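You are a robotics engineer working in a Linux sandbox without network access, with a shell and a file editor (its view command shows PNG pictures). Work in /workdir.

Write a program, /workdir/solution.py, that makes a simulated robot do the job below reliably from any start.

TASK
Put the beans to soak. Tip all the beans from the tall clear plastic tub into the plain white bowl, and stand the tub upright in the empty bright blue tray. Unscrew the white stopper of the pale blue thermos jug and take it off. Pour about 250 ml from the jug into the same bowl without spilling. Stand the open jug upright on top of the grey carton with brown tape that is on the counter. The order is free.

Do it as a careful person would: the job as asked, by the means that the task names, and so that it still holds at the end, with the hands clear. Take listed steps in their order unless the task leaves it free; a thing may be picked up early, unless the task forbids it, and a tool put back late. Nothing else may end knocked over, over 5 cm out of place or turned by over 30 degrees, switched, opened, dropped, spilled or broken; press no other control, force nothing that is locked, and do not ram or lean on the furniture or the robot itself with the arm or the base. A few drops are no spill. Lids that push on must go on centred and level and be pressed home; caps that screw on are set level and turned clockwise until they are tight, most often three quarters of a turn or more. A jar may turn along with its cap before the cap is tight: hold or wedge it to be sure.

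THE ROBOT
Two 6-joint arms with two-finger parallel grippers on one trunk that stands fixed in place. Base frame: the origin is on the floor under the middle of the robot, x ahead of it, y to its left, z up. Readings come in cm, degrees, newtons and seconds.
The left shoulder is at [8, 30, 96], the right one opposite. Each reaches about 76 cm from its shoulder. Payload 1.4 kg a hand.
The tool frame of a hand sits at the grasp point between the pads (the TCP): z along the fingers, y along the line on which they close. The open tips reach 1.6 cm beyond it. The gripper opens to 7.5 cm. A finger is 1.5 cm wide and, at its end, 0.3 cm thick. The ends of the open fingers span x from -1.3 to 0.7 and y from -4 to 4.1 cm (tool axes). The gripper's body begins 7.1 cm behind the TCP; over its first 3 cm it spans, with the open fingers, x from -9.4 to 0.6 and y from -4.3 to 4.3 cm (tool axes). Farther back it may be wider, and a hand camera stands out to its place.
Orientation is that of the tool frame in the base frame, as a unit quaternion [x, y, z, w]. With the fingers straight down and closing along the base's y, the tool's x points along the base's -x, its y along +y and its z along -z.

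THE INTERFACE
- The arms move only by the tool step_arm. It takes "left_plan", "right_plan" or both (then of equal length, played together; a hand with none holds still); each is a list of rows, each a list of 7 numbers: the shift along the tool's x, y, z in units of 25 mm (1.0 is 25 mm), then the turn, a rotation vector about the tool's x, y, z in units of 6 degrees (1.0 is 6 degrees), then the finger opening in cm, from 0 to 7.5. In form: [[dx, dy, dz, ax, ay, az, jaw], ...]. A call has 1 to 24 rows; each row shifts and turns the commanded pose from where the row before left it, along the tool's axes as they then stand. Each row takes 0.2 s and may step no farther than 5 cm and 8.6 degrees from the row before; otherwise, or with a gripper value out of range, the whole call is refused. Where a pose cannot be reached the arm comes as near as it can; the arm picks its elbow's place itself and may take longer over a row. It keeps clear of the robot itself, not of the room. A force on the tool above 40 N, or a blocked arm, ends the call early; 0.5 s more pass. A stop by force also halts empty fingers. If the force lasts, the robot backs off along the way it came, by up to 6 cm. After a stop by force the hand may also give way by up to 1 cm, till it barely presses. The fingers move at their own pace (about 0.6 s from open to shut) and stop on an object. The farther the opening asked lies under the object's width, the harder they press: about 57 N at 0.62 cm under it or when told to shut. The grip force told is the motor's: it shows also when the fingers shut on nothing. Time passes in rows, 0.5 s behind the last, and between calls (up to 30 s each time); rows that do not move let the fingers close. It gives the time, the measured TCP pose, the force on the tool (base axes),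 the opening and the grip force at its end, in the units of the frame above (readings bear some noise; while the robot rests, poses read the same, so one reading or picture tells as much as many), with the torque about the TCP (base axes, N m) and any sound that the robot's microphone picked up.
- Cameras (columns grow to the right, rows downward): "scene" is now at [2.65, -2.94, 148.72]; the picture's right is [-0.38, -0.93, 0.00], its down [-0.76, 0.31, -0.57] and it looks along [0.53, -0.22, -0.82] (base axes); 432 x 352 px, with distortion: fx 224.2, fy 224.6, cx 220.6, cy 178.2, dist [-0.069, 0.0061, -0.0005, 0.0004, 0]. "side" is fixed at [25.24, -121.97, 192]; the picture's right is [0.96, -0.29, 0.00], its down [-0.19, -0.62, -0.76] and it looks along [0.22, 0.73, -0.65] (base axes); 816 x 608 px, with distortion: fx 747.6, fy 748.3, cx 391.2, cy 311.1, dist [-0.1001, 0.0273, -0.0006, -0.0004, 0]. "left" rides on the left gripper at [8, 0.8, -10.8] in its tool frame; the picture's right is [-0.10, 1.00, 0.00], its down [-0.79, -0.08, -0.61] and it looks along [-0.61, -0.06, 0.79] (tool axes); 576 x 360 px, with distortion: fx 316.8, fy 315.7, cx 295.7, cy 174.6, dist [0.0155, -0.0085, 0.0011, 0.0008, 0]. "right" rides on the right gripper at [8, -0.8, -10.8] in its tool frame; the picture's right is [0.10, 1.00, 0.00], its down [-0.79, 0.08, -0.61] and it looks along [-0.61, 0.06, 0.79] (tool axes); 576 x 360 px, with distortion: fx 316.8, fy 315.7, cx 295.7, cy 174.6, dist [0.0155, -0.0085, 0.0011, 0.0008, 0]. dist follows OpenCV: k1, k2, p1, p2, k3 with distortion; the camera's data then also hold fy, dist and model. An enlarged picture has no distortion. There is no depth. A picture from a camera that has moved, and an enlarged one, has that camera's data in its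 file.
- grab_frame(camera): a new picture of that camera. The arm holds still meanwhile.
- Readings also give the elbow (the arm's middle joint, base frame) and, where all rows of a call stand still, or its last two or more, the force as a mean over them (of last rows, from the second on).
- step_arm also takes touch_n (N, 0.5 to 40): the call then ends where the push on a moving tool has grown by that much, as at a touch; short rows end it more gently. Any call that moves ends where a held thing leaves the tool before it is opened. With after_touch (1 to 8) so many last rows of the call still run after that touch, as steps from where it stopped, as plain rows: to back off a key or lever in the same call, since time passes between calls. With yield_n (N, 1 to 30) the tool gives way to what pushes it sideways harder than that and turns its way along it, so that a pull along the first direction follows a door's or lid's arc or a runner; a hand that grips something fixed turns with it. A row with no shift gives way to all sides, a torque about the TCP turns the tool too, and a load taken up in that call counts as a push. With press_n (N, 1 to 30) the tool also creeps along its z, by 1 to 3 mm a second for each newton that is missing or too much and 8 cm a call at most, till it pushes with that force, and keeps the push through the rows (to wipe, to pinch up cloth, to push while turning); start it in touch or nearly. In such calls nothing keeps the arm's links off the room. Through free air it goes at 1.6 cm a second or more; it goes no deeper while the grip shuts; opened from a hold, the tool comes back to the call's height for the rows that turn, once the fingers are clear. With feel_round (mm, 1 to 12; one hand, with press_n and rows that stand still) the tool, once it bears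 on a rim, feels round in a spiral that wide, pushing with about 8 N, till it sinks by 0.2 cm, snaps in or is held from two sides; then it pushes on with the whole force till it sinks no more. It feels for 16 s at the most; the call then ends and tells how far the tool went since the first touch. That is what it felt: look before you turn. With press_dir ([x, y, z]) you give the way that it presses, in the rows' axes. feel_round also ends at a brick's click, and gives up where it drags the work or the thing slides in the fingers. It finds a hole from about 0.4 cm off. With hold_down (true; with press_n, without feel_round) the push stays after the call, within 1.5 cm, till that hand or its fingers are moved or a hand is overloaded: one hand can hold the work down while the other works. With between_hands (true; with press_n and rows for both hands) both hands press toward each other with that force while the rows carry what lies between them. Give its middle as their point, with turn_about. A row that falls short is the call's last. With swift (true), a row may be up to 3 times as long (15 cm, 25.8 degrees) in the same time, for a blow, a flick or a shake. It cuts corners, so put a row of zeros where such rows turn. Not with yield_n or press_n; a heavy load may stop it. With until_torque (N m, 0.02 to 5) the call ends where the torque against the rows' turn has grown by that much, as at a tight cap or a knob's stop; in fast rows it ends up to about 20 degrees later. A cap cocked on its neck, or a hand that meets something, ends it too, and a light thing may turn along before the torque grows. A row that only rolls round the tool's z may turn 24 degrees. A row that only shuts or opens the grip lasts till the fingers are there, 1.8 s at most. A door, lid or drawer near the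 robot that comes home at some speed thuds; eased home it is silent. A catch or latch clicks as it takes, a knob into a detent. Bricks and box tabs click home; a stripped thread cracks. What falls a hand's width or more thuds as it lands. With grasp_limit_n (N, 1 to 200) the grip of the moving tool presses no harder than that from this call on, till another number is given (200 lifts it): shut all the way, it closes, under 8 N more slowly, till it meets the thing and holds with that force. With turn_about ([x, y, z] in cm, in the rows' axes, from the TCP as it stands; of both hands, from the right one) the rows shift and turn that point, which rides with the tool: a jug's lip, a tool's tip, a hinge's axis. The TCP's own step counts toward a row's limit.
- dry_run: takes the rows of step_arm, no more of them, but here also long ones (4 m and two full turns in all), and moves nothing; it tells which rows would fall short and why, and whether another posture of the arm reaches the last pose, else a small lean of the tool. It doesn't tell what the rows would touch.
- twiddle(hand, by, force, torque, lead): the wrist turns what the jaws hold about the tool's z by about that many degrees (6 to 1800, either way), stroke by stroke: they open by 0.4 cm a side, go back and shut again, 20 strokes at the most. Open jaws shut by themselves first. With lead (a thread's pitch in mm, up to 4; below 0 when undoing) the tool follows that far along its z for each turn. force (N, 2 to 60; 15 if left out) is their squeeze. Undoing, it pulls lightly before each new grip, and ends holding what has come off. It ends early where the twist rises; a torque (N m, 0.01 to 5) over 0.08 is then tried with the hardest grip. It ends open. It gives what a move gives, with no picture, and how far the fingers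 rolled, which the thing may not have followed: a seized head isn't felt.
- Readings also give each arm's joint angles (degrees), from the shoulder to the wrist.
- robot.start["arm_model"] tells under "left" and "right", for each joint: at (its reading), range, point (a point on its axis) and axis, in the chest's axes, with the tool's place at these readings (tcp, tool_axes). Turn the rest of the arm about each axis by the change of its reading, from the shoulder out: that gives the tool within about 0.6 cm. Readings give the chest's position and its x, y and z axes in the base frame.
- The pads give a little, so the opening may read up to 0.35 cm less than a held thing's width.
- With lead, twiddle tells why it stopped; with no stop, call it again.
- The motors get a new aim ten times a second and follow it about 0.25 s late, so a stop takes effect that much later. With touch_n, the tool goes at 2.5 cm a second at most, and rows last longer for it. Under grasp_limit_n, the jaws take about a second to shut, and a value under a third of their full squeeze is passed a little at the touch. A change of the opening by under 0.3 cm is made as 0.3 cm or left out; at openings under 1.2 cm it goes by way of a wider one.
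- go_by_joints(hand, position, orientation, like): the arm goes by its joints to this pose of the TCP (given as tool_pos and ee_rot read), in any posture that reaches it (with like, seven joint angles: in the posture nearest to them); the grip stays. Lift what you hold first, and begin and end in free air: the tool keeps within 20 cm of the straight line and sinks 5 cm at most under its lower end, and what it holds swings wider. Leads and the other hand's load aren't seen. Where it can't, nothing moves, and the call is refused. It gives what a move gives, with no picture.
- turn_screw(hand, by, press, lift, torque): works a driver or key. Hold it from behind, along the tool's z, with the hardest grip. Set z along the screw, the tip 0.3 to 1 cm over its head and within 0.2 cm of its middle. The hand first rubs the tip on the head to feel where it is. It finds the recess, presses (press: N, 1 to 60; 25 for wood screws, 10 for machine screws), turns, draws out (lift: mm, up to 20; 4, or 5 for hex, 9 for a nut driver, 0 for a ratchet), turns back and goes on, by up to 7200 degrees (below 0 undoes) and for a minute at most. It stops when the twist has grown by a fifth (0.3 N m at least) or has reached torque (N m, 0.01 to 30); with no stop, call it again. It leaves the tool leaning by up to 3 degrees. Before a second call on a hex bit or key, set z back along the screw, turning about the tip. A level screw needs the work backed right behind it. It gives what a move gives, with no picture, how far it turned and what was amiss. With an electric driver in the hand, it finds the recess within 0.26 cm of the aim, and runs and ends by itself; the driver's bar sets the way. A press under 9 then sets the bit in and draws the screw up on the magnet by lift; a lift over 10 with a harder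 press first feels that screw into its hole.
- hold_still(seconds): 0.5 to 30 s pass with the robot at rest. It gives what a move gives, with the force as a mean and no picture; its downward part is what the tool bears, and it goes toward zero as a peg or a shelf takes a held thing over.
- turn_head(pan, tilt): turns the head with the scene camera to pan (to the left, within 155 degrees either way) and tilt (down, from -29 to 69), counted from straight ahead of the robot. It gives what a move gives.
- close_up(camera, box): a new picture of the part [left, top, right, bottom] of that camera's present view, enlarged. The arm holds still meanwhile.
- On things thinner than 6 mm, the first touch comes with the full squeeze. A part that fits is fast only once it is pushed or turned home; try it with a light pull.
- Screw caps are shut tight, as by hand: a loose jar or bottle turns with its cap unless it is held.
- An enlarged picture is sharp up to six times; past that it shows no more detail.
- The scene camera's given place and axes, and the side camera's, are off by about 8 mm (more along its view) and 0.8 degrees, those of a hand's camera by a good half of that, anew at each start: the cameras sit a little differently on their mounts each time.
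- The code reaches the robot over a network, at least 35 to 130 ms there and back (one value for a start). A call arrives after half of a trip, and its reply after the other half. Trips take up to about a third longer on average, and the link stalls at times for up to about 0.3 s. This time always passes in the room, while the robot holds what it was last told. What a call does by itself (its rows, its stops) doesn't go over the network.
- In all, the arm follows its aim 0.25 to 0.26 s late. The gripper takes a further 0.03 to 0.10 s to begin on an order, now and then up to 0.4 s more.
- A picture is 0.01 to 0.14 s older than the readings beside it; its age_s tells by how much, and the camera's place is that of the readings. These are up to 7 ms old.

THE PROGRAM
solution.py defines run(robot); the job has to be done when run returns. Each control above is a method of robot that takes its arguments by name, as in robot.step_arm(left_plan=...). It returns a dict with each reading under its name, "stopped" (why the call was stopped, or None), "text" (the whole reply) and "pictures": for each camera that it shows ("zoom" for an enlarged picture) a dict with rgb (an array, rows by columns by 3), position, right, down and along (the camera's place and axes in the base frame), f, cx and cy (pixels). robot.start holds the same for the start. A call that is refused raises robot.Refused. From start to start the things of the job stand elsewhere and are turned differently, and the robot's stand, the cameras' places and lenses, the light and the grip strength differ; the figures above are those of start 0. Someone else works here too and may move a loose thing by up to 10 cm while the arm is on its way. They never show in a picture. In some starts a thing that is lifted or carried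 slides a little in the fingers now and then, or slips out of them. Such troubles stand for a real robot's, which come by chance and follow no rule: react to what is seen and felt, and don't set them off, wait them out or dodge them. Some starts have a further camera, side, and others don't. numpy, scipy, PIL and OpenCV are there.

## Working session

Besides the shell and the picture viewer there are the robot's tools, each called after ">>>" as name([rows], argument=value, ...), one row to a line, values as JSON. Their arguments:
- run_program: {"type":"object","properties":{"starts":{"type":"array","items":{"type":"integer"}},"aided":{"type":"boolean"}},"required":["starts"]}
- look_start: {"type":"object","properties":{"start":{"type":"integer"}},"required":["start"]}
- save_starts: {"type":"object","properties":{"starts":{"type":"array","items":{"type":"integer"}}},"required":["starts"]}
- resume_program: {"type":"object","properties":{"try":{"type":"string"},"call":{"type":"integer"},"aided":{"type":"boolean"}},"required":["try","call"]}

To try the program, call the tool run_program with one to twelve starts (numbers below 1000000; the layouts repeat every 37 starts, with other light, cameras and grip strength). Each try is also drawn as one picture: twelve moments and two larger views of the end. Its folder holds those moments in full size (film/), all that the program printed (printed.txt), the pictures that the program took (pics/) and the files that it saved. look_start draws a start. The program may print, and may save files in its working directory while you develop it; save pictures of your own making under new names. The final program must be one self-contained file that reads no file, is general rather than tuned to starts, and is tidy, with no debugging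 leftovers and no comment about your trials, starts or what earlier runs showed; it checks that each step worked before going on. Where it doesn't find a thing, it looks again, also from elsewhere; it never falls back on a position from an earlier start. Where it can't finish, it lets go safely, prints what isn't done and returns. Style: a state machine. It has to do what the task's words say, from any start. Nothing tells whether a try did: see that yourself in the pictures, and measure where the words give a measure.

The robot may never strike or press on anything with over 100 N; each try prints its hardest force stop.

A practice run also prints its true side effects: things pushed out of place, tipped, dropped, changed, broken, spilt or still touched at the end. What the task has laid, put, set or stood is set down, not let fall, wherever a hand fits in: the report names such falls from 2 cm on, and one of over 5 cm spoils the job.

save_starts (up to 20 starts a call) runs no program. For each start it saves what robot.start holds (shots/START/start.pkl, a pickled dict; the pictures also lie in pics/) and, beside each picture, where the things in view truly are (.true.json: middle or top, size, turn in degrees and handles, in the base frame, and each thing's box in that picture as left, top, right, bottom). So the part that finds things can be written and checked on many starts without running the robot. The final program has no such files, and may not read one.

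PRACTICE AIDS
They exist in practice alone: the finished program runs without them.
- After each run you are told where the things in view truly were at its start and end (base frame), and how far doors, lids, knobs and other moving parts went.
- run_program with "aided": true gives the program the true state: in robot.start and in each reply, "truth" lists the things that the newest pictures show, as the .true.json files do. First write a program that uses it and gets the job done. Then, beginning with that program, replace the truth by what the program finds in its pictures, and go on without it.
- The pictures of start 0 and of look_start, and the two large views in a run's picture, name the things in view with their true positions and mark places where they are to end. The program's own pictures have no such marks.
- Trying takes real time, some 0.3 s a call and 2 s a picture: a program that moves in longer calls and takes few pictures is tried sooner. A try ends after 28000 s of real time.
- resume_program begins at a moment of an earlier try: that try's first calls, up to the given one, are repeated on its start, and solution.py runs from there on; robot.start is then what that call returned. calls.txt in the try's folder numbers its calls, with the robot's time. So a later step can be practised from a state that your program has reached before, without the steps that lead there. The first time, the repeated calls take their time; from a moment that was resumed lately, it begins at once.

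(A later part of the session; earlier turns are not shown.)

```bash
cd /workdir; cat > summ.py <<'E'
import pickle,json,glob,os
import numpy as np
for i in range(40):
    s=pickle.load(open(f'shots/{i}/start.pkl','rb'))
    T={}
    for f in glob.glob(f'shots/{i}/pics/*.true.json'):
        for t in json.load(open(f))['things']: T[t['name']]=t
    def g(n):
        t=T.get(n)
        if not t: return '---'
        c=t.get('centre',t.get('top'))
        return f"{c[0]:.0f},{c[1]:.0f},{c[2]:.1f} y{t.get('yaw',0):.0f} s{t['size']}"
    print(i,list(s['pictures']),'L',s['left_tool_pos'],'R',s['right_tool_pos'],s['chest position'],s['head pan, tilt'])
    print('   tub',g('bean tub'),'| bowl',g('noodle bowl'),'| tray',g('blue tray'))
    print('   jug',g('thermos jug'),'| stop',g('thermos stopper'),'| carton',g('spare straw carton'), [k for k in T if k not in('bean tub','noodle bowl','blue tray','thermos jug','thermos stopper','spare straw carton') and 'drawer' not in k])
E
python3 summ.py
```

```text
0 ['scene', 'right', 'left', 'side'] L [39.54, 30.37, 88.86] R [24.32, -60.34, 88.63] [0.0, -0.03, 96.01] [-22.0, 54.9]
   tub 39,-58,90.5 y23 s[7.6, 7.4, 11.0] | bowl 48,-33,89.2 y-16 s[19.0, 18.7, 8.5] | tray 87,-24,85.3 y86 s[17.9, 25.0]
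   jug 45,3,97.1 y108 s[19.0, 13.0, 24.2] | stop 46,0,109.3 y108 s[4.9, 4.9, 4.6] | carton 67,8,89.5 y-101 s[26.0, 16.0, 9.0] ['sponge', 'kettle switch']
1 ['scene', 'right', 'left', 'side'] L [39.77, 29.93, 88.55] R [27.39, -58.09, 88.68] [-0.0, -0.01, 95.99] [-3.3, 52.7]
   tub 51,-48,90.5 y-157 s[7.6, 7.4, 11.0] | bowl 50,-25,89.2 y-78 s[19.0, 18.7, 8.5] | tray 88,-25,85.3 y-83 s[17.9, 25.0]
   jug 43,8,97.1 y52 s[19.0, 13.0, 24.2] | stop 42,6,109.3 y52 s[4.9, 4.9, 4.6] | carton 74,9,89.5 y-97 s[26.0, 16.0, 9.0] ['sponge', 'kettle switch', 'large preserved egg', 'small preserved egg', 'kettle', 'kettle base']
2 ['scene', 'right', 'left', 'side'] L [30.6, 29.98, 103.3] R [23.72, -46.31, 103.48] [-0.01, -0.02, 96.0] [-22.6, 47.3]
   tub 38,-46,90.5 y23 s[7.6, 7.4, 11.0] | bowl 42,-28,89.2 y-86 s[19.0, 18.7, 8.5] | tray 81,-26,85.3 y-91 s[17.9, 25.0]
   jug 46,3,97.1 y20 s[19.0, 13.0, 24.2] | stop 43,2,109.3 y20 s[4.9, 4.9, 4.6] | carton 73,14,89.5 y91 s[26.0, 16.0, 9.0] ['sponge', 'kettle switch']
3 ['scene', 'right', 'left', 'side'] L [30.57, 29.74, 103.29] R [21.49, -51.96, 103.28] [-0.0, -0.01, 95.99] [-9.1, 52.4]
   tub 44,-59,90.5 y7 s[7.6, 7.4, 11.0] | bowl 45,-26,89.2 y-67 s[19.0, 18.7, 8.5] | tray 86,-21,85.3 y-94 s[17.9, 25.0]
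   jug 39,4,97.1 y-70 s[19.0, 13.0, 24.2] | stop 38,7,109.3 y-70 s[4.9, 4.9, 4.6] | carton 70,21,89.5 y117 s[26.0, 16.0, 9.0] ['kettle switch']
4 ['scene', 'right', 'left', 'side'] L [39.7, 30.18, 88.44] R [23.87, -49.75, 98.4] [-0.01, -0.01, 96.0] [-8.4, 46.7]
   tub 35,-48,90.5 y-16 s[7.6, 7.4, 11.0] | bowl 45,-18,89.2 y-118 s[19.0, 18.7, 8.5] | tray 79,-19,85.3 y0 s[17.9, 25.0]
   jug 42,16,97.1 y53 s[19.0, 13.0, 24.2] | stop 40,13,109.3 y53 s[4.9, 4.9, 4.6] | carton 72,13,89.5 y110 s[26.0, 16.0, 9.0] ['kettle switch', 'sponge']
5 ['scene', 'right', 'left', 'side'] L [30.68, 30.13, 88.58] R [25.84, -47.97, 98.57] [0.01, 0.01, 95.99] [-7.7, 48.4]
   tub 38,-44,90.5 y175 s[7.6, 7.4, 11.0] | bowl 50,-13,89.2 y-80 s[19.0, 18.7, 8.5] | tray 79,-19,85.3 y0 s[17.9, 25.0]
   jug 45,19,97.1 y104 s[19.0, 13.0, 24.2] | stop 46,16,109.3 y104 s[4.9, 4.9, 4.6] | carton 68,24,89.5 y-96 s[26.0, 16.0, 9.0] ['kettle switch']
6 ['scene', 'right', 'left', 'side'] L [37.72, 40.84, 88.64] R [30.67, -30.23, 88.47] [-0.01, -0.01, 96.0] [3.2, 45.5]
   tub 52,-32,90.5 y113 s[7.6, 7.4, 11.0] | bowl 41,-11,89.2 y161 s[19.0, 18.7, 8.5] | tray 79,-9,85.3 y0 s[17.9, 25.0]
   jug 48,25,97.1 y179 s[19.0, 13.0, 24.2] | stop 51,25,109.3 y179 s[4.9, 4.9, 4.6] | carton 82,18,89.5 y-178 s[26.0, 16.0, 9.0] ['kettle switch', 'sponge', 'kettle', 'kettle base']
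7 ['scene', 'right', 'left', 'side'] L [39.85, 30.0, 88.58] R [28.98, -56.93, 88.66] [-0.0, -0.02, 96.01] [-13.9, 50.5]
   tub 44,-53,90.5 y-109 s[7.6, 7.4, 11.0] | bowl 50,-20,89.2 y57 s[19.0, 18.7, 8.5] | tray 87,-15,85.3 y80 s[17.9, 25.0]
   jug 37,10,97.1 y169 s[19.0, 13.0, 24.2] | stop 40,10,109.3 y169 s[4.9, 4.9, 4.6] | carton 80,12,89.5 y-2 s[26.0, 16.0, 9.0] ['kettle switch', 'sponge', 'kettle', 'kettle base']
8 ['scene', 'right', 'left', 'side'] L [30.6, 29.98, 103.34] R [16.11, -54.71, 103.37] [-0.01, -0.01, 96.02] [-35.2, 52.5]
   tub 42,-70,90.5 y145 s[7.6, 7.4, 11.0] | bowl 46,-31,89.2 y86 s[19.0, 18.7, 8.5] | tray 79,-39,85.3 y0 s[17.9, 25.0]
   jug 40,-9,97.1 y-33 s[19.0, 13.0, 24.2] | stop 38,-7,109.3 y-33 s[4.9, 4.9, 4.6] | carton 77,-12,89.5 y-8 s[26.0, 16.0, 9.0] ['large preserved egg', 'sponge', 'small preserved egg']
9 ['scene', 'right', 'left', 'side'] L [37.95, 40.91, 88.55] R [32.31, -54.02, 88.58] [-0.01, -0.0, 96.0] [1.3, 47.3]
   tub 51,-39,90.5 y153 s[7.6, 7.4, 11.0] | bowl 50,-14,89.2 y46 s[19.0, 18.7, 8.5] | tray 82,-13,85.3 y94 s[17.9, 25.0]
   jug 41,16,97.1 y-51 s[19.0, 13.0, 24.2] | stop 39,18,109.3 y-51 s[4.9, 4.9, 4.6] | carton 70,17,89.5 y-71 s[26.0, 16.0, 9.0] ['kettle switch', 'sponge', 'kettle', 'kettle base', 'large preserved egg', 'small preserved egg', 'kettle lid']
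10 ['scene', 'right', 'left', 'side'] L [49.75, 30.1, 88.62] R [32.11, -54.58, 89.12] [0.01, -0.01, 96.01] [3.4, 50.5]
   tub 48,-41,90.5 y-109 s[7.6, 7.4, 11.0] | bowl 46,-13,89.2 y-170 s[19.0, 18.7, 8.5] | tray 79,-19,85.3 y0 s[17.9, 25.0]
   jug 35,20,97.1 y119 s[19.0, 13.0, 24.2] | stop 37,18,109.3 y119 s[4.9, 4.9, 4.6] | carton 73,14,89.5 y-177 s[26.0, 16.0, 9.0] ['kettle switch', 'sponge', 'kettle', 'kettle base', 'kettle lid']
11 ['scene', 'right', 'left', 'side'] L [39.67, 29.93, 88.49] R [33.1, -53.57, 88.98] [0.01, -0.01, 95.99] [-2.1, 54.9]
   tub 42,-42,90.5 y-65 s[7.6, 7.4, 11.0] | bowl 54,-13,89.2 y-9 s[19.0, 18.7, 8.5] | tray 79,-9,85.3 y0 s[17.9, 25.0]
   jug 48,20,97.1 y70 s[19.0, 13.0, 24.2] | stop 47,17,109.3 y70 s[4.9, 4.9, 4.6] | carton 69,24,89.5 y-84 s[26.0, 16.0, 9.0] ['kettle switch', 'kettle', 'kettle base']
12 ['scene', 'right', 'left', 'side'] L [30.59, 29.99, 103.28] R [23.67, -46.31, 103.48] [0.0, -0.02, 95.99] [-9.1, 53.4]
   tub 38,-45,90.5 y10 s[7.6, 7.4, 11.0] | bowl 40,-26,89.2 y79 s[19.0, 18.7, 8.5] | tray 77,-29,85.3 y-177 s[17.9, 25.0]
   jug 47,-3,97.1 y-55 s[19.0, 13.0, 24.2] | stop 46,-0,109.3 y-55 s[4.9, 4.9, 4.6] | carton 72,6,89.5 y-70 s[26.0, 16.0, 9.0] ['sponge', 'kettle switch']
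13 ['scene', 'right', 'left', 'side'] L [39.8, 30.06, 88.61] R [27.39, -58.65, 89.14] [0.01, -0.0, 96.02] [-21.6, 45.4]
   tub 32,-45,90.5 y123 s[7.6, 7.4, 11.0] | bowl 50,-24,89.2 y-147 s[19.0, 18.7, 8.5] | tray 79,-29,85.3 y0 s[17.9, 25.0]
   jug 54,6,97.1 y139 s[19.0, 13.0, 24.2] | stop 56,4,109.3 y139 s[4.9, 4.9, 4.6] | carton 76,6,89.5 y91 s[26.0, 16.0, 9.0] ['sponge', 'kettle switch', 'kettle']
14 ['scene', 'right', 'left', 'side'] L [30.65, 29.8, 88.44] R [49.81, -29.96, 87.85] [-0.02, 0.02, 96.0] [-1.1, 44.6]
   tub 37,-29,90.5 y117 s[7.6, 7.4, 11.0] | bowl 43,-8,89.2 y-153 s[19.0, 18.7, 8.5] | tray 79,-8,88.7 y-171 s[24.3, 31.4, 7.5]
   jug 44,18,97.1 y-135 s[19.0, 13.0, 24.2] | stop 46,20,109.3 y-135 s[4.9, 4.9, 4.6] | carton 71,38,89.5 y57 s[26.0, 16.0, 9.0] ['kettle switch', 'kettle base', 'kettle', 'kettle lid']
15 ['scene', 'right', 'left', 'side'] L [37.81, 40.74, 88.51] R [34.37, -51.7, 88.53] [-0.01, 0.0, 96.0] [-0.4, 46.3]
   tub 52,-36,90.5 y71 s[7.6, 7.4, 11.0] | bowl 48,-8,89.2 y-55 s[19.0, 18.7, 8.5] | tray 81,-8,85.3 y-91 s[17.9, 25.0]
   jug 45,19,97.1 y-69 s[19.0, 13.0, 24.2] | stop 44,22,109.3 y-69 s[4.9, 4.9, 4.6] | carton 69,24,89.5 y-79 s[26.0, 16.0, 9.0] ['kettle switch', 'kettle', 'sponge', 'kettle base', 'kettle lid']
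16 ['scene', 'right', 'left', 'side'] L [30.33, 30.23, 88.88] R [37.96, -40.83, 88.58] [-0.01, 0.0, 95.98] [-10.3, 50.5]
   tub 33,-37,90.5 y61 s[7.6, 7.4, 11.0] | bowl 45,-15,89.2 y-67 s[19.0, 18.7, 8.5] | tray 84,-5,85.3 y93 s[17.9, 25.0]
   jug 52,18,97.1 y5 s[19.0, 13.0, 24.2] | stop 49,17,109.3 y5 s[4.9, 4.9, 4.6] | carton 81,22,89.5 y-4 s[26.0, 16.0, 9.0] ['kettle switch', 'kettle', 'kettle base', 'kettle lid']
17 ['scene', 'right', 'left', 'side'] L [39.72, 30.24, 88.41] R [29.44, -56.58, 88.79] [-0.01, 0.0, 95.99] [-10.7, 45.9]
   tub 45,-44,90.5 y33 s[7.6, 7.4, 11.0] | bowl 51,-24,89.2 y90 s[19.0, 18.7, 8.5] | tray 79,-17,85.3 y95 s[17.9, 25.0]
   jug 53,9,97.1 y-91 s[19.0, 13.0, 24.2] | stop 53,12,109.3 y-91 s[4.9, 4.9, 4.6] | carton 79,11,89.5 y-172 s[26.0, 16.0, 9.0] ['kettle switch', 'sponge', 'kettle', 'kettle base']
18 ['scene', 'right', 'left', 'side'] L [39.76, 30.08, 88.48] R [49.73, -30.06, 87.72] [0.01, 0.0, 96.01] [3.8, 55.4]
   tub 41,-25,90.5 y134 s[7.6, 7.4, 11.0] | bowl 42,-8,89.2 y174 s[19.0, 18.7, 8.5] | tray 81,-8,88.7 y177 s[24.3, 31.4, 7.5]
   jug 36,14,97.1 y179 s[19.0, 13.0, 24.2] | stop 39,14,109.3 y179 s[4.9, 4.9, 4.6] | carton 67,28,89.5 y-135 s[26.0, 16.0, 9.0] ['kettle switch', 'kettle base', 'kettle', 'kettle lid', 'kettle base cord']
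19 ['scene', 'right', 'left', 'side'] L [49.77, 30.29, 88.66] R [32.99, -53.34, 88.56] [-0.01, -0.01, 95.99] [2.4, 42.2]
   tub 52,-38,90.5 y35 s[7.6, 7.4, 11.0] | bowl 54,-11,89.2 y5 s[19.0, 18.7, 8.5] | tray 86,-15,85.3 y-85 s[17.9, 25.0]
   jug 42,20,97.1 y124 s[19.0, 13.0, 24.2] | stop 44,17,109.3 y124 s[4.9, 4.9, 4.6] | carton 72,21,89.5 y80 s[26.0, 16.0, 9.0] ['kettle switch', 'sponge', 'kettle', 'kettle base', 'kettle lid']
20 ['scene', 'right', 'left', 'side'] L [38.07, 40.82, 88.64] R [39.78, -29.98, 88.42] [0.0, 0.0, 96.02] [7.0, 45.9]
   tub 42,-17,90.5 y89 s[7.6, 7.4, 11.0] | bowl 46,2,89.2 y-149 s[19.0, 18.7, 8.5] | tray 79,5,85.3 y-7 s[17.9, 25.0]
   jug 38,26,97.1 y2 s[19.0, 13.0, 24.2] | stop 35,26,109.3 y2 s[4.9, 4.9, 4.6] | carton 74,32,89.5 y176 s[26.0, 16.0, 9.0] ['kettle switch', 'kettle', 'kettle base', 'kettle lid']
21 ['scene', 'right', 'left', 'side'] L [39.8, 30.09, 88.52] R [39.41, -29.99, 88.43] [0.01, 0.01, 96.01] [13.4, 51.1]
   tub 49,-14,90.5 y-82 s[7.6, 7.4, 11.0] | bowl 50,12,89.2 y180 s[19.0, 18.7, 8.5] | tray 84,18,85.3 y-174 s[17.9, 25.0]
   jug 46,48,97.1 y-65 s[19.0, 13.0, 24.2] | stop 44,51,109.3 y-65 s[4.9, 4.9, 4.6] | carton 70,54,89.5 y105 s[26.0, 16.0, 9.0] ['kettle switch', 'kettle', 'kettle base', 'kettle lid']
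22 ['scene', 'right', 'left', 'side'] L [30.6, 30.26, 103.26] R [23.69, -46.27, 103.44] [-0.0, 0.0, 96.02] [-6.5, 52.8]
   tub 42,-45,90.5 y80 s[7.6, 7.4, 11.0] | bowl 41,-20,89.2 y27 s[19.0, 18.7, 8.5] | tray 80,-14,85.3 y-84 s[17.9, 25.0]
   jug 44,16,97.1 y138 s[19.0, 13.0, 24.2] | stop 46,14,109.3 y138 s[4.9, 4.9, 4.6] | carton 68,20,89.5 y-79 s[26.0, 16.0, 9.0] ['kettle switch']
23 ['scene', 'right', 'left', 'side'] L [37.92, 41.19, 88.57] R [37.77, -40.86, 88.46] [-0.0, -0.0, 96.01] [7.2, 52.1]
   tub 35,-20,90.5 y-104 s[7.6, 7.4, 11.0] | bowl 53,-15,89.2 y-3 s[19.0, 18.7, 8.5] | tray 79,-7,85.3 y-170 s[17.9, 25.0]
   jug 41,29,97.1 y153 s[19.0, 13.0, 24.2] | stop 43,28,109.3 y153 s[4.9, 4.9, 4.6] | carton 71,28,89.5 y-81 s[26.0, 16.0, 9.0] ['kettle switch', 'kettle', 'kettle base', 'kettle lid', 'sponge']
24 ['scene', 'right', 'left', 'side'] L [23.71, 46.4, 103.5] R [30.32, -29.8, 88.44] [0.02, -0.01, 96.0] [9.1, 52.4]
   tub 52,-30,90.5 y84 s[7.6, 7.4, 11.0] | bowl 46,-0,89.2 y-122 s[19.0, 18.7, 8.5] | tray 77,-1,85.3 y-94 s[17.9, 25.0]
   jug 46,28,97.1 y-57 s[19.0, 13.0, 24.2] | stop 45,30,109.3 y-57 s[4.9, 4.9, 4.6] | carton 76,31,89.5 y-5 s[26.0, 16.0, 9.0] ['kettle switch', 'kettle', 'kettle base']
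25 ['scene', 'right', 'left', 'side'] L [39.74, 30.28, 88.55] R [24.31, -48.9, 88.6] [0.01, -0.0, 96.01] [-15.9, 45.6]
   tub 40,-51,90.5 y-138 s[7.6, 7.4, 11.0] | bowl 52,-17,89.2 y-153 s[19.0, 18.7, 8.5] | tray 79,-19,85.3 y0 s[17.9, 25.0]
   jug 53,9,97.1 y-100 s[19.0, 13.0, 24.2] | stop 53,12,109.3 y-100 s[4.9, 4.9, 4.6] | carton 73,22,89.5 y-84 s[26.0, 16.0, 9.0] ['kettle switch', 'sponge']
26 ['scene', 'right', 'left', 'side'] L [30.59, 29.81, 88.52] R [30.73, -30.21, 88.47] [0.02, -0.0, 96.01] [1.7, 43.1]
   tub 50,-28,90.5 y165 s[7.6, 7.4, 11.0] | bowl 48,-4,89.2 y77 s[19.0, 18.7, 8.5] | tray 84,-6,85.3 y-97 s[17.9, 25.0]
   jug 52,22,97.1 y144 s[19.0, 13.0, 24.2] | stop 54,20,109.3 y144 s[4.9, 4.9, 4.6] | carton 75,25,89.5 y-85 s[26.0, 16.0, 9.0] ['kettle switch', 'kettle', 'kettle base']
27 ['scene', 'right', 'left', 'side'] L [30.6, 30.01, 103.32] R [23.78, -46.14, 103.38] [0.0, -0.0, 95.99] [-7.1, 43.8]
   tub 46,-48,90.5 y173 s[7.6, 7.4, 11.0] | bowl 41,-23,89.2 y91 s[19.0, 18.7, 8.5] | tray 79,-19,85.3 y0 s[17.9, 25.0]
   jug 50,22,97.1 y-78 s[19.0, 13.0, 24.2] | stop 49,24,109.3 y-78 s[4.9, 4.9, 4.6] | carton 75,10,89.5 y17 s[26.0, 16.0, 9.0] ['kettle switch']
28 ['scene', 'right', 'left', 'side'] L [29.3, 37.8, 88.55] R [35.14, -50.48, 88.68] [0.0, 0.0, 95.98] [5.3, 47.3]
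   tub 47,-35,90.5 y-104 s[7.6, 7.4, 11.0] | bowl 41,-4,89.2 y-98 s[19.0, 18.7, 8.5] | tray 79,-9,85.3 y0 s[17.9, 25.0]
   jug 44,28,97.1 y108 s[19.0, 13.0, 24.2] | stop 45,25,109.3 y108 s[4.9, 4.9, 4.6] | carton 75,19,89.5 y167 s[26.0, 16.0, 9.0] ['kettle switch', 'kettle', 'kettle base', 'kettle lid']
29 ['scene', 'right', 'left', 'side'] L [37.88, 40.9, 88.62] R [30.83, -29.94, 88.44] [-0.0, 0.0, 95.99] [-5.1, 46.4]
   tub 39,-42,90.5 y-29 s[7.6, 7.4, 11.0] | bowl 46,-14,89.2 y-44 s[19.0, 18.7, 8.5] | tray 80,-11,85.3 y-81 s[17.9, 25.0]
   jug 42,21,97.1 y30 s[19.0, 13.0, 24.2] | stop 40,20,109.3 y30 s[4.9, 4.9, 4.6] | carton 79,13,89.5 y1 s[26.0, 16.0, 9.0] ['kettle switch', 'sponge']
30 ['scene', 'right', 'left', 'side'] L [39.94, 29.98, 88.53] R [31.49, -54.87, 88.65] [0.0, 0.01, 96.02] [-4.5, 43.9]
   tub 55,-38,90.5 y-169 s[7.6, 7.4, 11.0] | bowl 46,-15,89.2 y-98 s[19.0, 18.7, 8.5] | tray 80,-12,85.3 y-17 s[17.9, 25.0]
   jug 49,7,97.1 y-100 s[19.0, 13.0, 24.2] | stop 50,10,109.3 y-100 s[4.9, 4.9, 4.6] | carton 71,24,89.5 y-71 s[26.0, 16.0, 9.0] ['kettle switch', 'sponge', 'kettle', 'kettle base']
31 ['scene', 'right', 'left', 'side'] L [49.69, 30.22, 88.33] R [26.59, -46.71, 88.47] [-0.01, 0.01, 95.99] [-2.8, 50.7]
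   tub 40,-44,90.5 y101 s[7.6, 7.4, 11.0] | bowl 48,-11,89.2 y-94 s[19.0, 18.7, 8.5] | tray 80,-13,85.3 y171 s[17.9, 25.0]
   jug 40,22,97.1 y126 s[19.0, 13.0, 24.2] | stop 42,20,109.3 y126 s[4.9, 4.9, 4.6] | carton 79,31,89.5 y-81 s[26.0, 16.0, 9.0] ['kettle switch', 'sponge']
32 ['scene', 'right', 'left', 'side'] L [39.69, 30.15, 88.53] R [20.03, -61.93, 88.62] [-0.0, 0.01, 96.01] [-18.7, 50.0]
   tub 51,-60,90.5 y-103 s[7.6, 7.4, 11.0] | bowl 56,-36,89.2 y88 s[19.0, 18.7, 8.5] | tray 79,-39,85.3 y0 s[17.9, 25.0]
   jug 37,-12,97.1 y75 s[19.0, 13.0, 24.2] | stop --- | carton 69,8,89.5 y-89 s[26.0, 16.0, 9.0] ['sponge', 'large preserved egg', 'small preserved egg', 'delivery note', 'wiping cloth', 'kettle switch', 'small egg box lid']
33 ['scene', 'right', 'left', 'side'] L [39.83, 30.06, 89.16] R [25.07, -49.22, 88.36] [0.0, 0.01, 95.99] [-8.1, 47.6]
   tub 44,-53,90.5 y173 s[7.6, 7.4, 11.0] | bowl 43,-18,89.2 y-144 s[19.0, 18.7, 8.5] | tray 82,-13,85.3 y87 s[17.9, 25.0]
   jug 42,12,97.1 y-101 s[19.0, 13.0, 24.2] | stop 43,15,109.3 y-101 s[4.9, 4.9, 4.6] | carton 70,29,89.5 y168 s[26.0, 16.0, 9.0] ['kettle switch', 'sponge']
34 ['scene', 'right', 'left', 'side'] L [39.82, 30.24, 88.68] R [23.4, -60.46, 88.69] [-0.0, 0.0, 96.01] [-17.1, 52.0]
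   tub 52,-62,90.5 y72 s[7.6, 7.4, 11.0] | bowl 52,-32,89.2 y153 s[19.0, 18.7, 8.5] | tray 83,-22,85.3 y14 s[17.9, 25.0]
   jug 38,-4,97.1 y69 s[19.0, 13.0, 24.2] | stop 37,-6,109.3 y69 s[4.9, 4.9, 4.6] | carton 70,11,89.5 y88 s[26.0, 16.0, 9.0] ['sponge', 'kettle switch', 'large preserved egg']
35 ['scene', 'right', 'left', 'side'] L [38.6, 22.16, 88.85] R [39.71, -30.0, 88.51] [0.0, -0.01, 96.03] [8.8, 44.3]
   tub 55,-29,90.5 y-77 s[7.6, 7.4, 11.0] | bowl 45,-5,89.2 y37 s[19.0, 18.7, 8.5] | tray 79,1,85.3 y0 s[17.9, 25.0]
   jug 49,33,97.1 y-36 s[19.0, 13.0, 24.2] | stop 47,35,109.3 y-36 s[4.9, 4.9, 4.6] | carton 81,31,89.5 y10 s[26.0, 16.0, 9.0] ['kettle switch', 'kettle', 'kettle base', 'kettle lid']
36 ['scene', 'right', 'left', 'side'] L [37.58, 40.75, 89.05] R [24.08, -49.65, 88.47] [0.0, -0.01, 96.0] [-3.5, 51.2]
   tub 42,-50,90.5 y85 s[7.6, 7.4, 11.0] | bowl 49,-28,89.2 y3 s[19.0, 18.7, 8.5] | tray 79,-19,85.3 y0 s[17.9, 25.0]
   jug 42,24,97.1 y47 s[19.0, 13.0, 24.2] | stop 40,21,109.3 y47 s[4.9, 4.9, 4.6] | carton 70,14,89.5 y160 s[26.0, 16.0, 9.0] ['sponge', 'kettle switch', 'large preserved egg', 'small preserved egg']
37 ['scene', 'right', 'left', 'side'] L [39.56, 30.34, 88.84] R [24.49, -60.2, 88.64] [0.0, -0.01, 96.01] [-19.4, 55.8]
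   tub 39,-58,90.5 y19 s[7.6, 7.4, 11.0] | bowl 48,-33,89.2 y-16 s[19.0, 18.7, 8.5] | tray 87,-24,85.3 y86 s[17.9, 25.0]
   jug 45,3,97.1 y108 s[19.0, 13.0, 24.2] | stop 46,0,109.3 y108 s[4.9, 4.9, 4.6] | carton 67,8,89.5 y-101 s[26.0, 16.0, 9.0] ['sponge', 'kettle switch', 'large preserved egg', 'small preserved egg']
38 ['scene', 'right', 'left', 'side'] L [39.8, 29.8, 88.53] R [27.39, -58.14, 88.64] [0.01, 0.0, 95.99] [-10.3, 49.2]
   tub 51,-48,90.5 y-157 s[7.6, 7.4, 11.0] | bowl 50,-25,89.2 y-78 s[19.0, 18.7, 8.5] | tray 88,-25,85.3 y-83 s[17.9, 25.0]
   jug 43,8,97.1 y52 s[19.0, 13.0, 24.2] | stop 42,6,109.3 y52 s[4.9, 4.9, 4.6] | carton 74,9,89.5 y-97 s[26.0, 16.0, 9.0] ['sponge', 'kettle switch', 'large preserved egg', 'small preserved egg', 'kettle', 'kettle base']
39 ['scene', 'right', 'left', 'side'] L [30.59, 29.82, 103.29] R [23.72, -46.36, 103.47] [0.01, 0.01, 96.01] [-16.5, 54.3]
   tub 38,-46,90.5 y23 s[7.6, 7.4, 11.0] | bowl 42,-28,89.2 y-86 s[19.0, 18.7, 8.5] | tray 81,-26,85.3 y-91 s[17.9, 25.0]
   jug 46,3,97.1 y20 s[19.0, 13.0, 24.2] | stop 43,2,109.3 y20 s[4.9, 4.9, 4.6] | carton 73,14,89.5 y91 s[26.0, 16.0, 9.0] ['sponge', 'kettle switch']
```

```bash
cd /workdir; cat > mont.py <<'E'
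import sys,cv2,numpy as np
def mont(files,out,cols=3,scale=1.0,label=True):
    ims=[]
    for f in files:
        im=cv2.imread(f) if isinstance(f,str) else f
        if scale!=1: im=cv2.resize(im,None,fx=scale,fy=scale,interpolation=cv2.INTER_CUBIC if scale>1 else cv2.INTER_AREA)
        if label and isinstance(f,str): cv2.putText(im,f[-28:],(3,12),0,0.4,(0,255,255),1)
        ims.append(im)
    h=max(i.shape[0] for i in ims); w=max(i.shape[1] for i in ims)
    rows=(len(ims)+cols-1)//cols
    M=np.zeros((rows*h,cols*w,3),np.uint8)
    for k,i in enumerate(ims): M[k//cols*h:k//cols*h+i.shape[0],k%cols*w:k%cols*w+i.shape[1]]=i
    cv2.imwrite(out,M)
if __name__=='__main__':
    mont(sys.argv[4:],sys.argv[1],int(sys.argv[2]),float(sys.argv[3]))
E
python3 mont.py pics/m1.png 4 1 $(for i in 0 1 2 3 4 5 6 7 8 9 10 11; do echo shots/$i/pics/000_scene.png; done)
python3 -c "
import cv2
im=cv2.imread('shots/0/pics/000_side.png')
cv2.imwrite('pics/z.png',cv2.resize(im[190:600,250:660],None,fx=2.5,fy=2.5,interpolation=cv2.INTER_CUBIC))"
```

```text
(no output)
```

View /workdir/pics/m1.png

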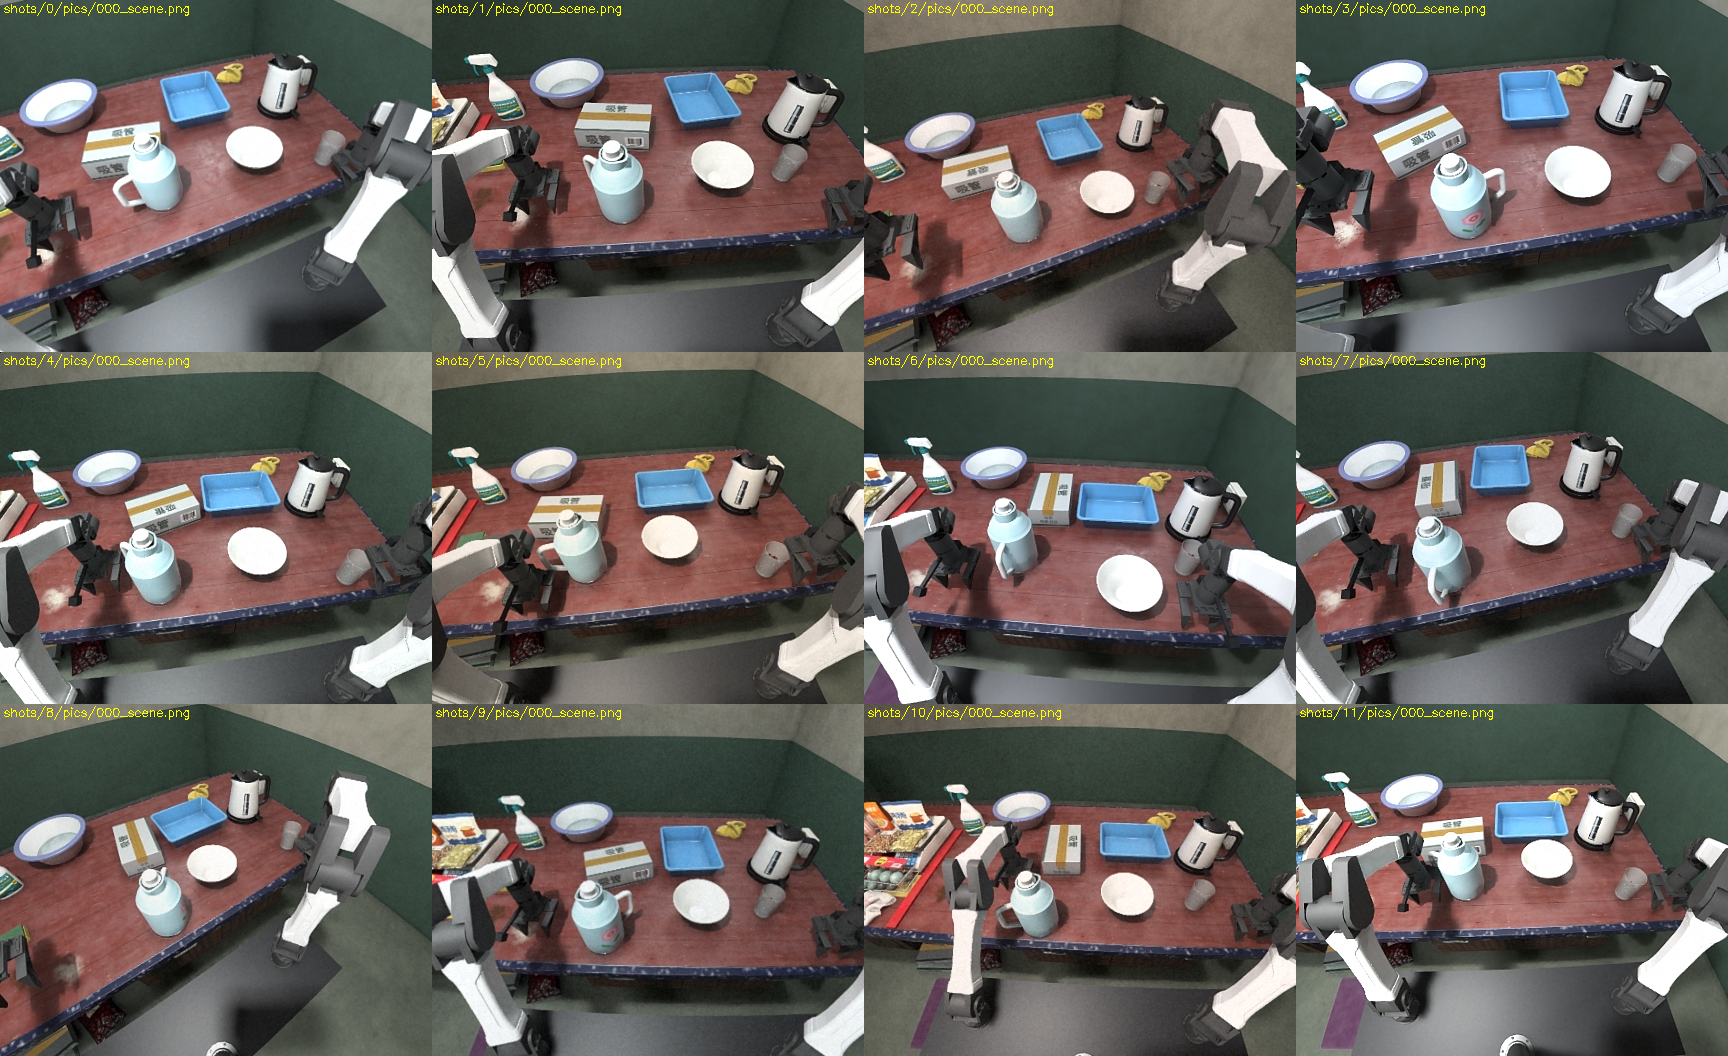

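View /workdir/pics/z.png

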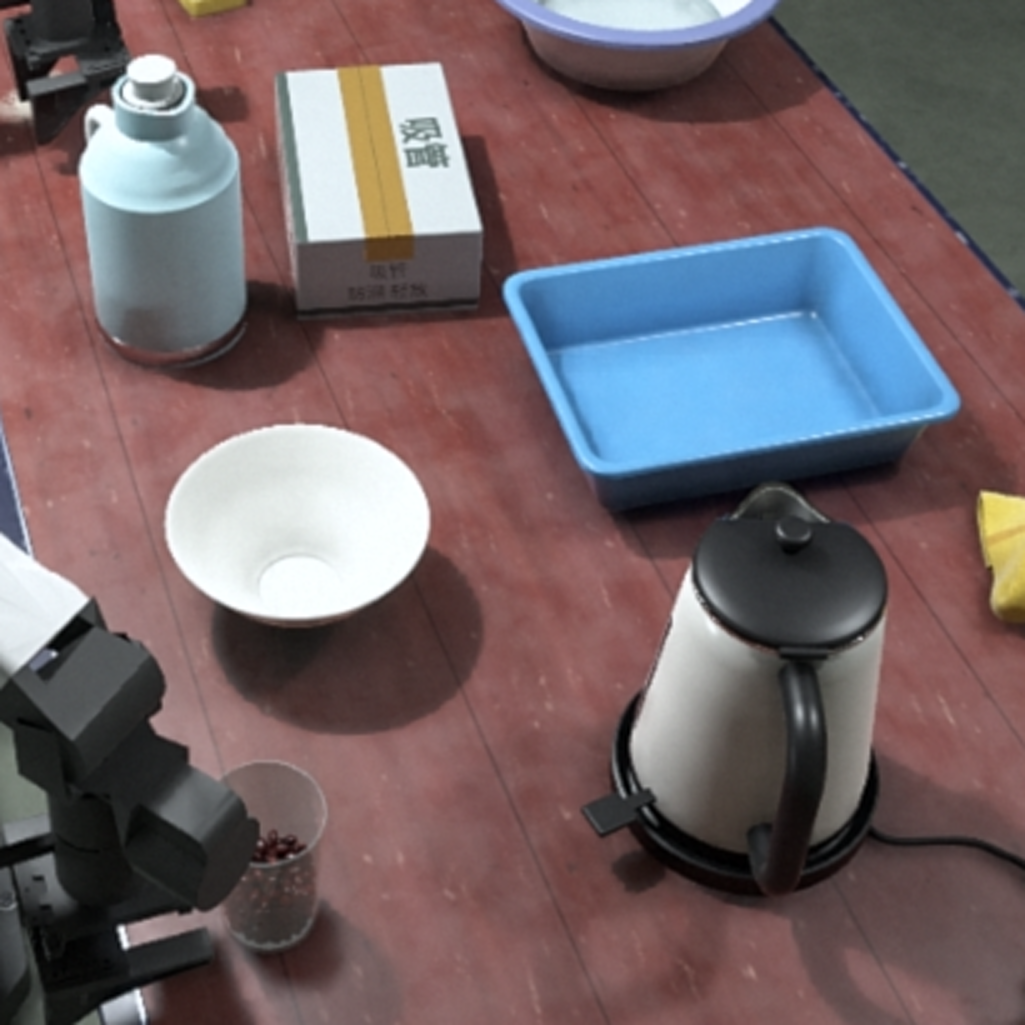

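```bash
cd /workdir; cat > solution.py <<'E'
import numpy as np, time, os, sys
def show(r):
    print({k:v for k,v in r.items() if k not in('pictures','text','arm_model','truth')}, list(r.get('pictures',{})))
    print('TEXT',r['text'])
def run(robot):
    print(os.getcwd(), sys.version, dir(robot))
    tr=robot.start['truth']
    print(tr)
    T={t['name']:t for t in (tr if isinstance(tr,list) else tr.get('things',[]))} if not isinstance(tr,dict) or 'things' in tr else None
    r=robot.close_up(camera='scene',box=[105,125,195,220]); show(r); print({k:v for k,v in r['pictures']['zoom'].items() if k!='rgb'}, r['pictures']['zoom']['rgb'].shape)
    r=robot.close_up(camera='scene',box=[300,120,360,175]); print({k:v for k,v in r['pictures']['zoom'].items() if k!='rgb'}, r['pictures']['zoom']['rgb'].shape)
    r=robot.close_up(camera='scene',box=[0,0,432,352]); print({k:v for k,v in r['pictures']['zoom'].items() if k!='rgb'}, r['pictures']['zoom']['rgb'].shape)
    r=robot.close_up(camera='side',box=[270,200,360,345]); print({k:v for k,v in r['pictures']['zoom'].items() if k!='rgb'}, r['pictures']['zoom']['rgb'].shape)
    r=robot.close_up(camera='side',box=[320,480,400,585])
    r=robot.close_up(camera='side',box=[285,200,340,255])
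    r=robot.close_up(camera='side',box=[180,120,330,260])
    r=robot.close_up(camera='side',box=[160,430,380,608])
    r=robot.step_arm(left_plan=[[0,0,-1,0,0,0,7.5]]*8,right_plan=[[0,0,-1,0,0,0,7.5]]*8); show(r)
    r=robot.hold_still(seconds=1); show(r)
    r=robot.dry_run(left_plan=[[-20,0,0,0,0,0,7.5]]); show(r)
    r=robot.turn_head(pan=10,tilt=50); show(r)
    r=robot.grab_frame(camera='left'); show(r)
    r=robot.go_by_joints(hand='left',position=[40,35,115],orientation=[0,0.7071,0,0.7071]); show(r)
    r=robot.grab_frame(camera='side')
    r=robot.grab_frame(camera='left')
E
```

```text
(no output)
```

>>> run_program(starts=[0], aided=true)

```text
start 0: the program ran to its end; ended at 8 s after 16 calls; force stops 0; side effects: none; picture: runs/003_start0/film.png
truly, at the start (base frame, cm): bean tub middle [39.2, -58.2, 90.5], turned 23.0 degrees; noodle bowl middle [48.4, -33.1, 89.2], turned -16.0 degrees; blue tray top [86.9, -23.8, 85.3], turned 86.0 degrees; thermos jug middle [45.4, 3.0, 97.1], turned 108.0 degrees; spare straw carton middle [67.1, 8.0, 89.5], turned -101.0 degrees; bag drawer middle [50.7, 54.0, 70.5], slid to 0.0 (shut 0.0, open 33.0); sponge middle [62.0, 53.0, 86.6]; tool drawer middle [50.6, -53.8, 70.4], slid to 0.0 (shut 0.0, open 33.0); stock drawer middle [50.6, 2.7, 70.4], slid to 0.0 (shut 0.0, open 33.0); thermos stopper middle [46.3, 0.2, 109.3], turned 108.0 degrees; kettle switch middle [61.6, -60.2, 88.8], turned to 0.0 degrees (shut 0.0, open 14.0)
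truly, at the end (base frame, cm): bean tub middle [39.2, -58.2, 90.5], turned 23.0 degrees; noodle bowl middle [48.4, -33.1, 89.2], turned -16.0 degrees; blue tray top [86.9, -23.8, 85.3], turned 86.0 degrees; thermos jug middle [45.4, 3.0, 97.1], turned 108.0 degrees; spare straw carton middle [67.1, 8.0, 89.5], turned -101.0 degrees; thermos stopper middle [46.3, 0.2, 109.3], turned 108.0 degrees; kettle switch middle [61.6, -60.2, 88.8], turned to 0.0 degrees (shut 0.0, open 14.0); tool drawer middle [50.6, -53.8, 70.4], slid to 0.0 (shut 0.0, open 33.0); sponge middle [62.0, 53.0, 86.6]; large preserved egg middle [48.8, 70.4, 92.5], turned -95.0 degrees
truly, parts that move: bag drawer slides from 0 (shut) to 330 (open) mm: 0 at the start, 0 to 0 on the way, 0 at the end; tool drawer slides from 0 (shut) to 330 (open) mm: 0 at the start, 0 to 0 on the way, 0 at the end; stock drawer slides from 0 (shut) to 330 (open) mm: 0 at the start, 0 to 0 on the way, 0 at the end; kettle switch turns from 0 (shut) to 14 (open) degrees: 0 at the start, 0 to 0 on the way, 0 at the end
-40.22, 120.1], 'chest position': [0.0, -0.03, 96.01], 'chest axes': [[1.0, 0.0, 0.0], [0.0, 1.0, 0.0], [0.0, 0.0, 1.0]], 'head pan, tilt': [10.0, 50.0]} []
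TEXT t: 6.0
left_tool_pos: [39.3, 30.3, 100.95]
left_ee_rot: [0.0, 1.0, 0.004, -0.001]
left_wrist_force: [0.4, 0.2, -0.7]
left_wrist_torque: [-0.01, -0.02, -0.04]
left_opening: 7.5
left_finger_force: 0.0
left_joint angles: [-0.3, 24.7, 0.0, 67.6, 87.8, 90.4, -0.3]
left_elbow: [19.0, 30.1, 120.0]
right_tool_pos: [24.12, -59.96, 101.07]
right_ee_rot: [0.003, 1.0, -0.001, -0.003]
right_wrist_force: [-1.3, 1.1, -1.7]
right_wrist_torque: [-0.04, -0.03, 0.0]
right_opening: 7.5
right_finger_force: 0.0
right_joint angles: [-53.0, 24.2, 0.0, 68.1, 87.8, 90.3, -52.7]
right_elbow: [13.7, -40.22, 120.1]
chest position: [0.0, -0.03, 96.01]
chest axes: [[1.0, 0.0, 0.0], [0.0, 1.0, 0.0], [0.0, 0.0, 1.0]]
head pan, tilt: [10.0, 50.0]
{'stopped': None, 'taken': ''} ['left']
TEXT taken
{'stopped': None, 't': 7.8, 'left_tool_pos': [40.13, 35.1, 115.26], 'left_ee_rot': [0.002, 0.706, 0.004, 0.708], 'left_wrist_force': [3.8, -1.7, 2.9], 'left_wrist_torque': [0.01, 0.01, 0.09], 'left_opening': 7.5, 'left_finger_force': 0.2, 'left_joint angles': [-15.9, -38.0, 0.0, 135.4, -7.5, 74.3, -0.5], 'left_elbow': [-7.69, 26.12, 116.81], 'right_tool_pos': [24.13, -59.97, 101.08], 'right_ee_rot': [0.003, 1.0, -0.001, -0.003], 'right_wrist_force': [-0.7, 0.4, -2.7], 'right_wrist_torque': [-0.01, -0.01, -0.02], 'right_opening': 7.5, 'right_finger_force': 0.1, 'right_joint angles': [-53.0, 24.2, 0.0, 68.1, 87.8, 90.3, -52.7], 'right_elbow': [13.7, -40.22, 120.1], 'chest position': [0.0, -0.03, 96.01], 'chest axes': [[1.0, 0.0001, 0.0], [-0.0001, 1.0, 0.0], [0.0, 0.0, 1.0]], 'head pan, tilt': [10.0, 50.0]} []
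TEXT t: 7.8
left_tool_pos: [40.13, 35.1, 115.26]
left_ee_rot: [0.002, 0.706, 0.004, 0.708]
left_wrist_force: [3.8, -1.7, 2.9]
left_wrist_torque: [0.01, 0.01, 0.09]
left_opening: 7.5
left_finger_force: 0.2
left_joint angles: [-15.9, -38.0, 0.0, 135.4, -7.5, 74.3, -0.5]
left_elbow: [-7.69, 26.12, 116.81]
right_tool_pos: [24.13, -59.97, 101.08]
right_ee_rot: [0.003, 1.0, -0.001, -0.003]
right_wrist_force: [-0.7, 0.4, -2.7]
right_wrist_torque: [-0.01, -0.01, -0.02]
right_opening: 7.5
right_finger_force: 0.1
right_joint angles: [-53.0, 24.2, 0.0, 68.1, 87.8, 90.3, -52.7]
right_elbow: [13.7, -40.22, 120.1]
chest position: [0.0, -0.03, 96.01]
chest axes: [[1.0, 0.0001, 0.0], [-0.0001, 1.0, 0.0], [0.0, 0.0, 1.0]]
head pan, tilt: [10.0, 50.0]
```

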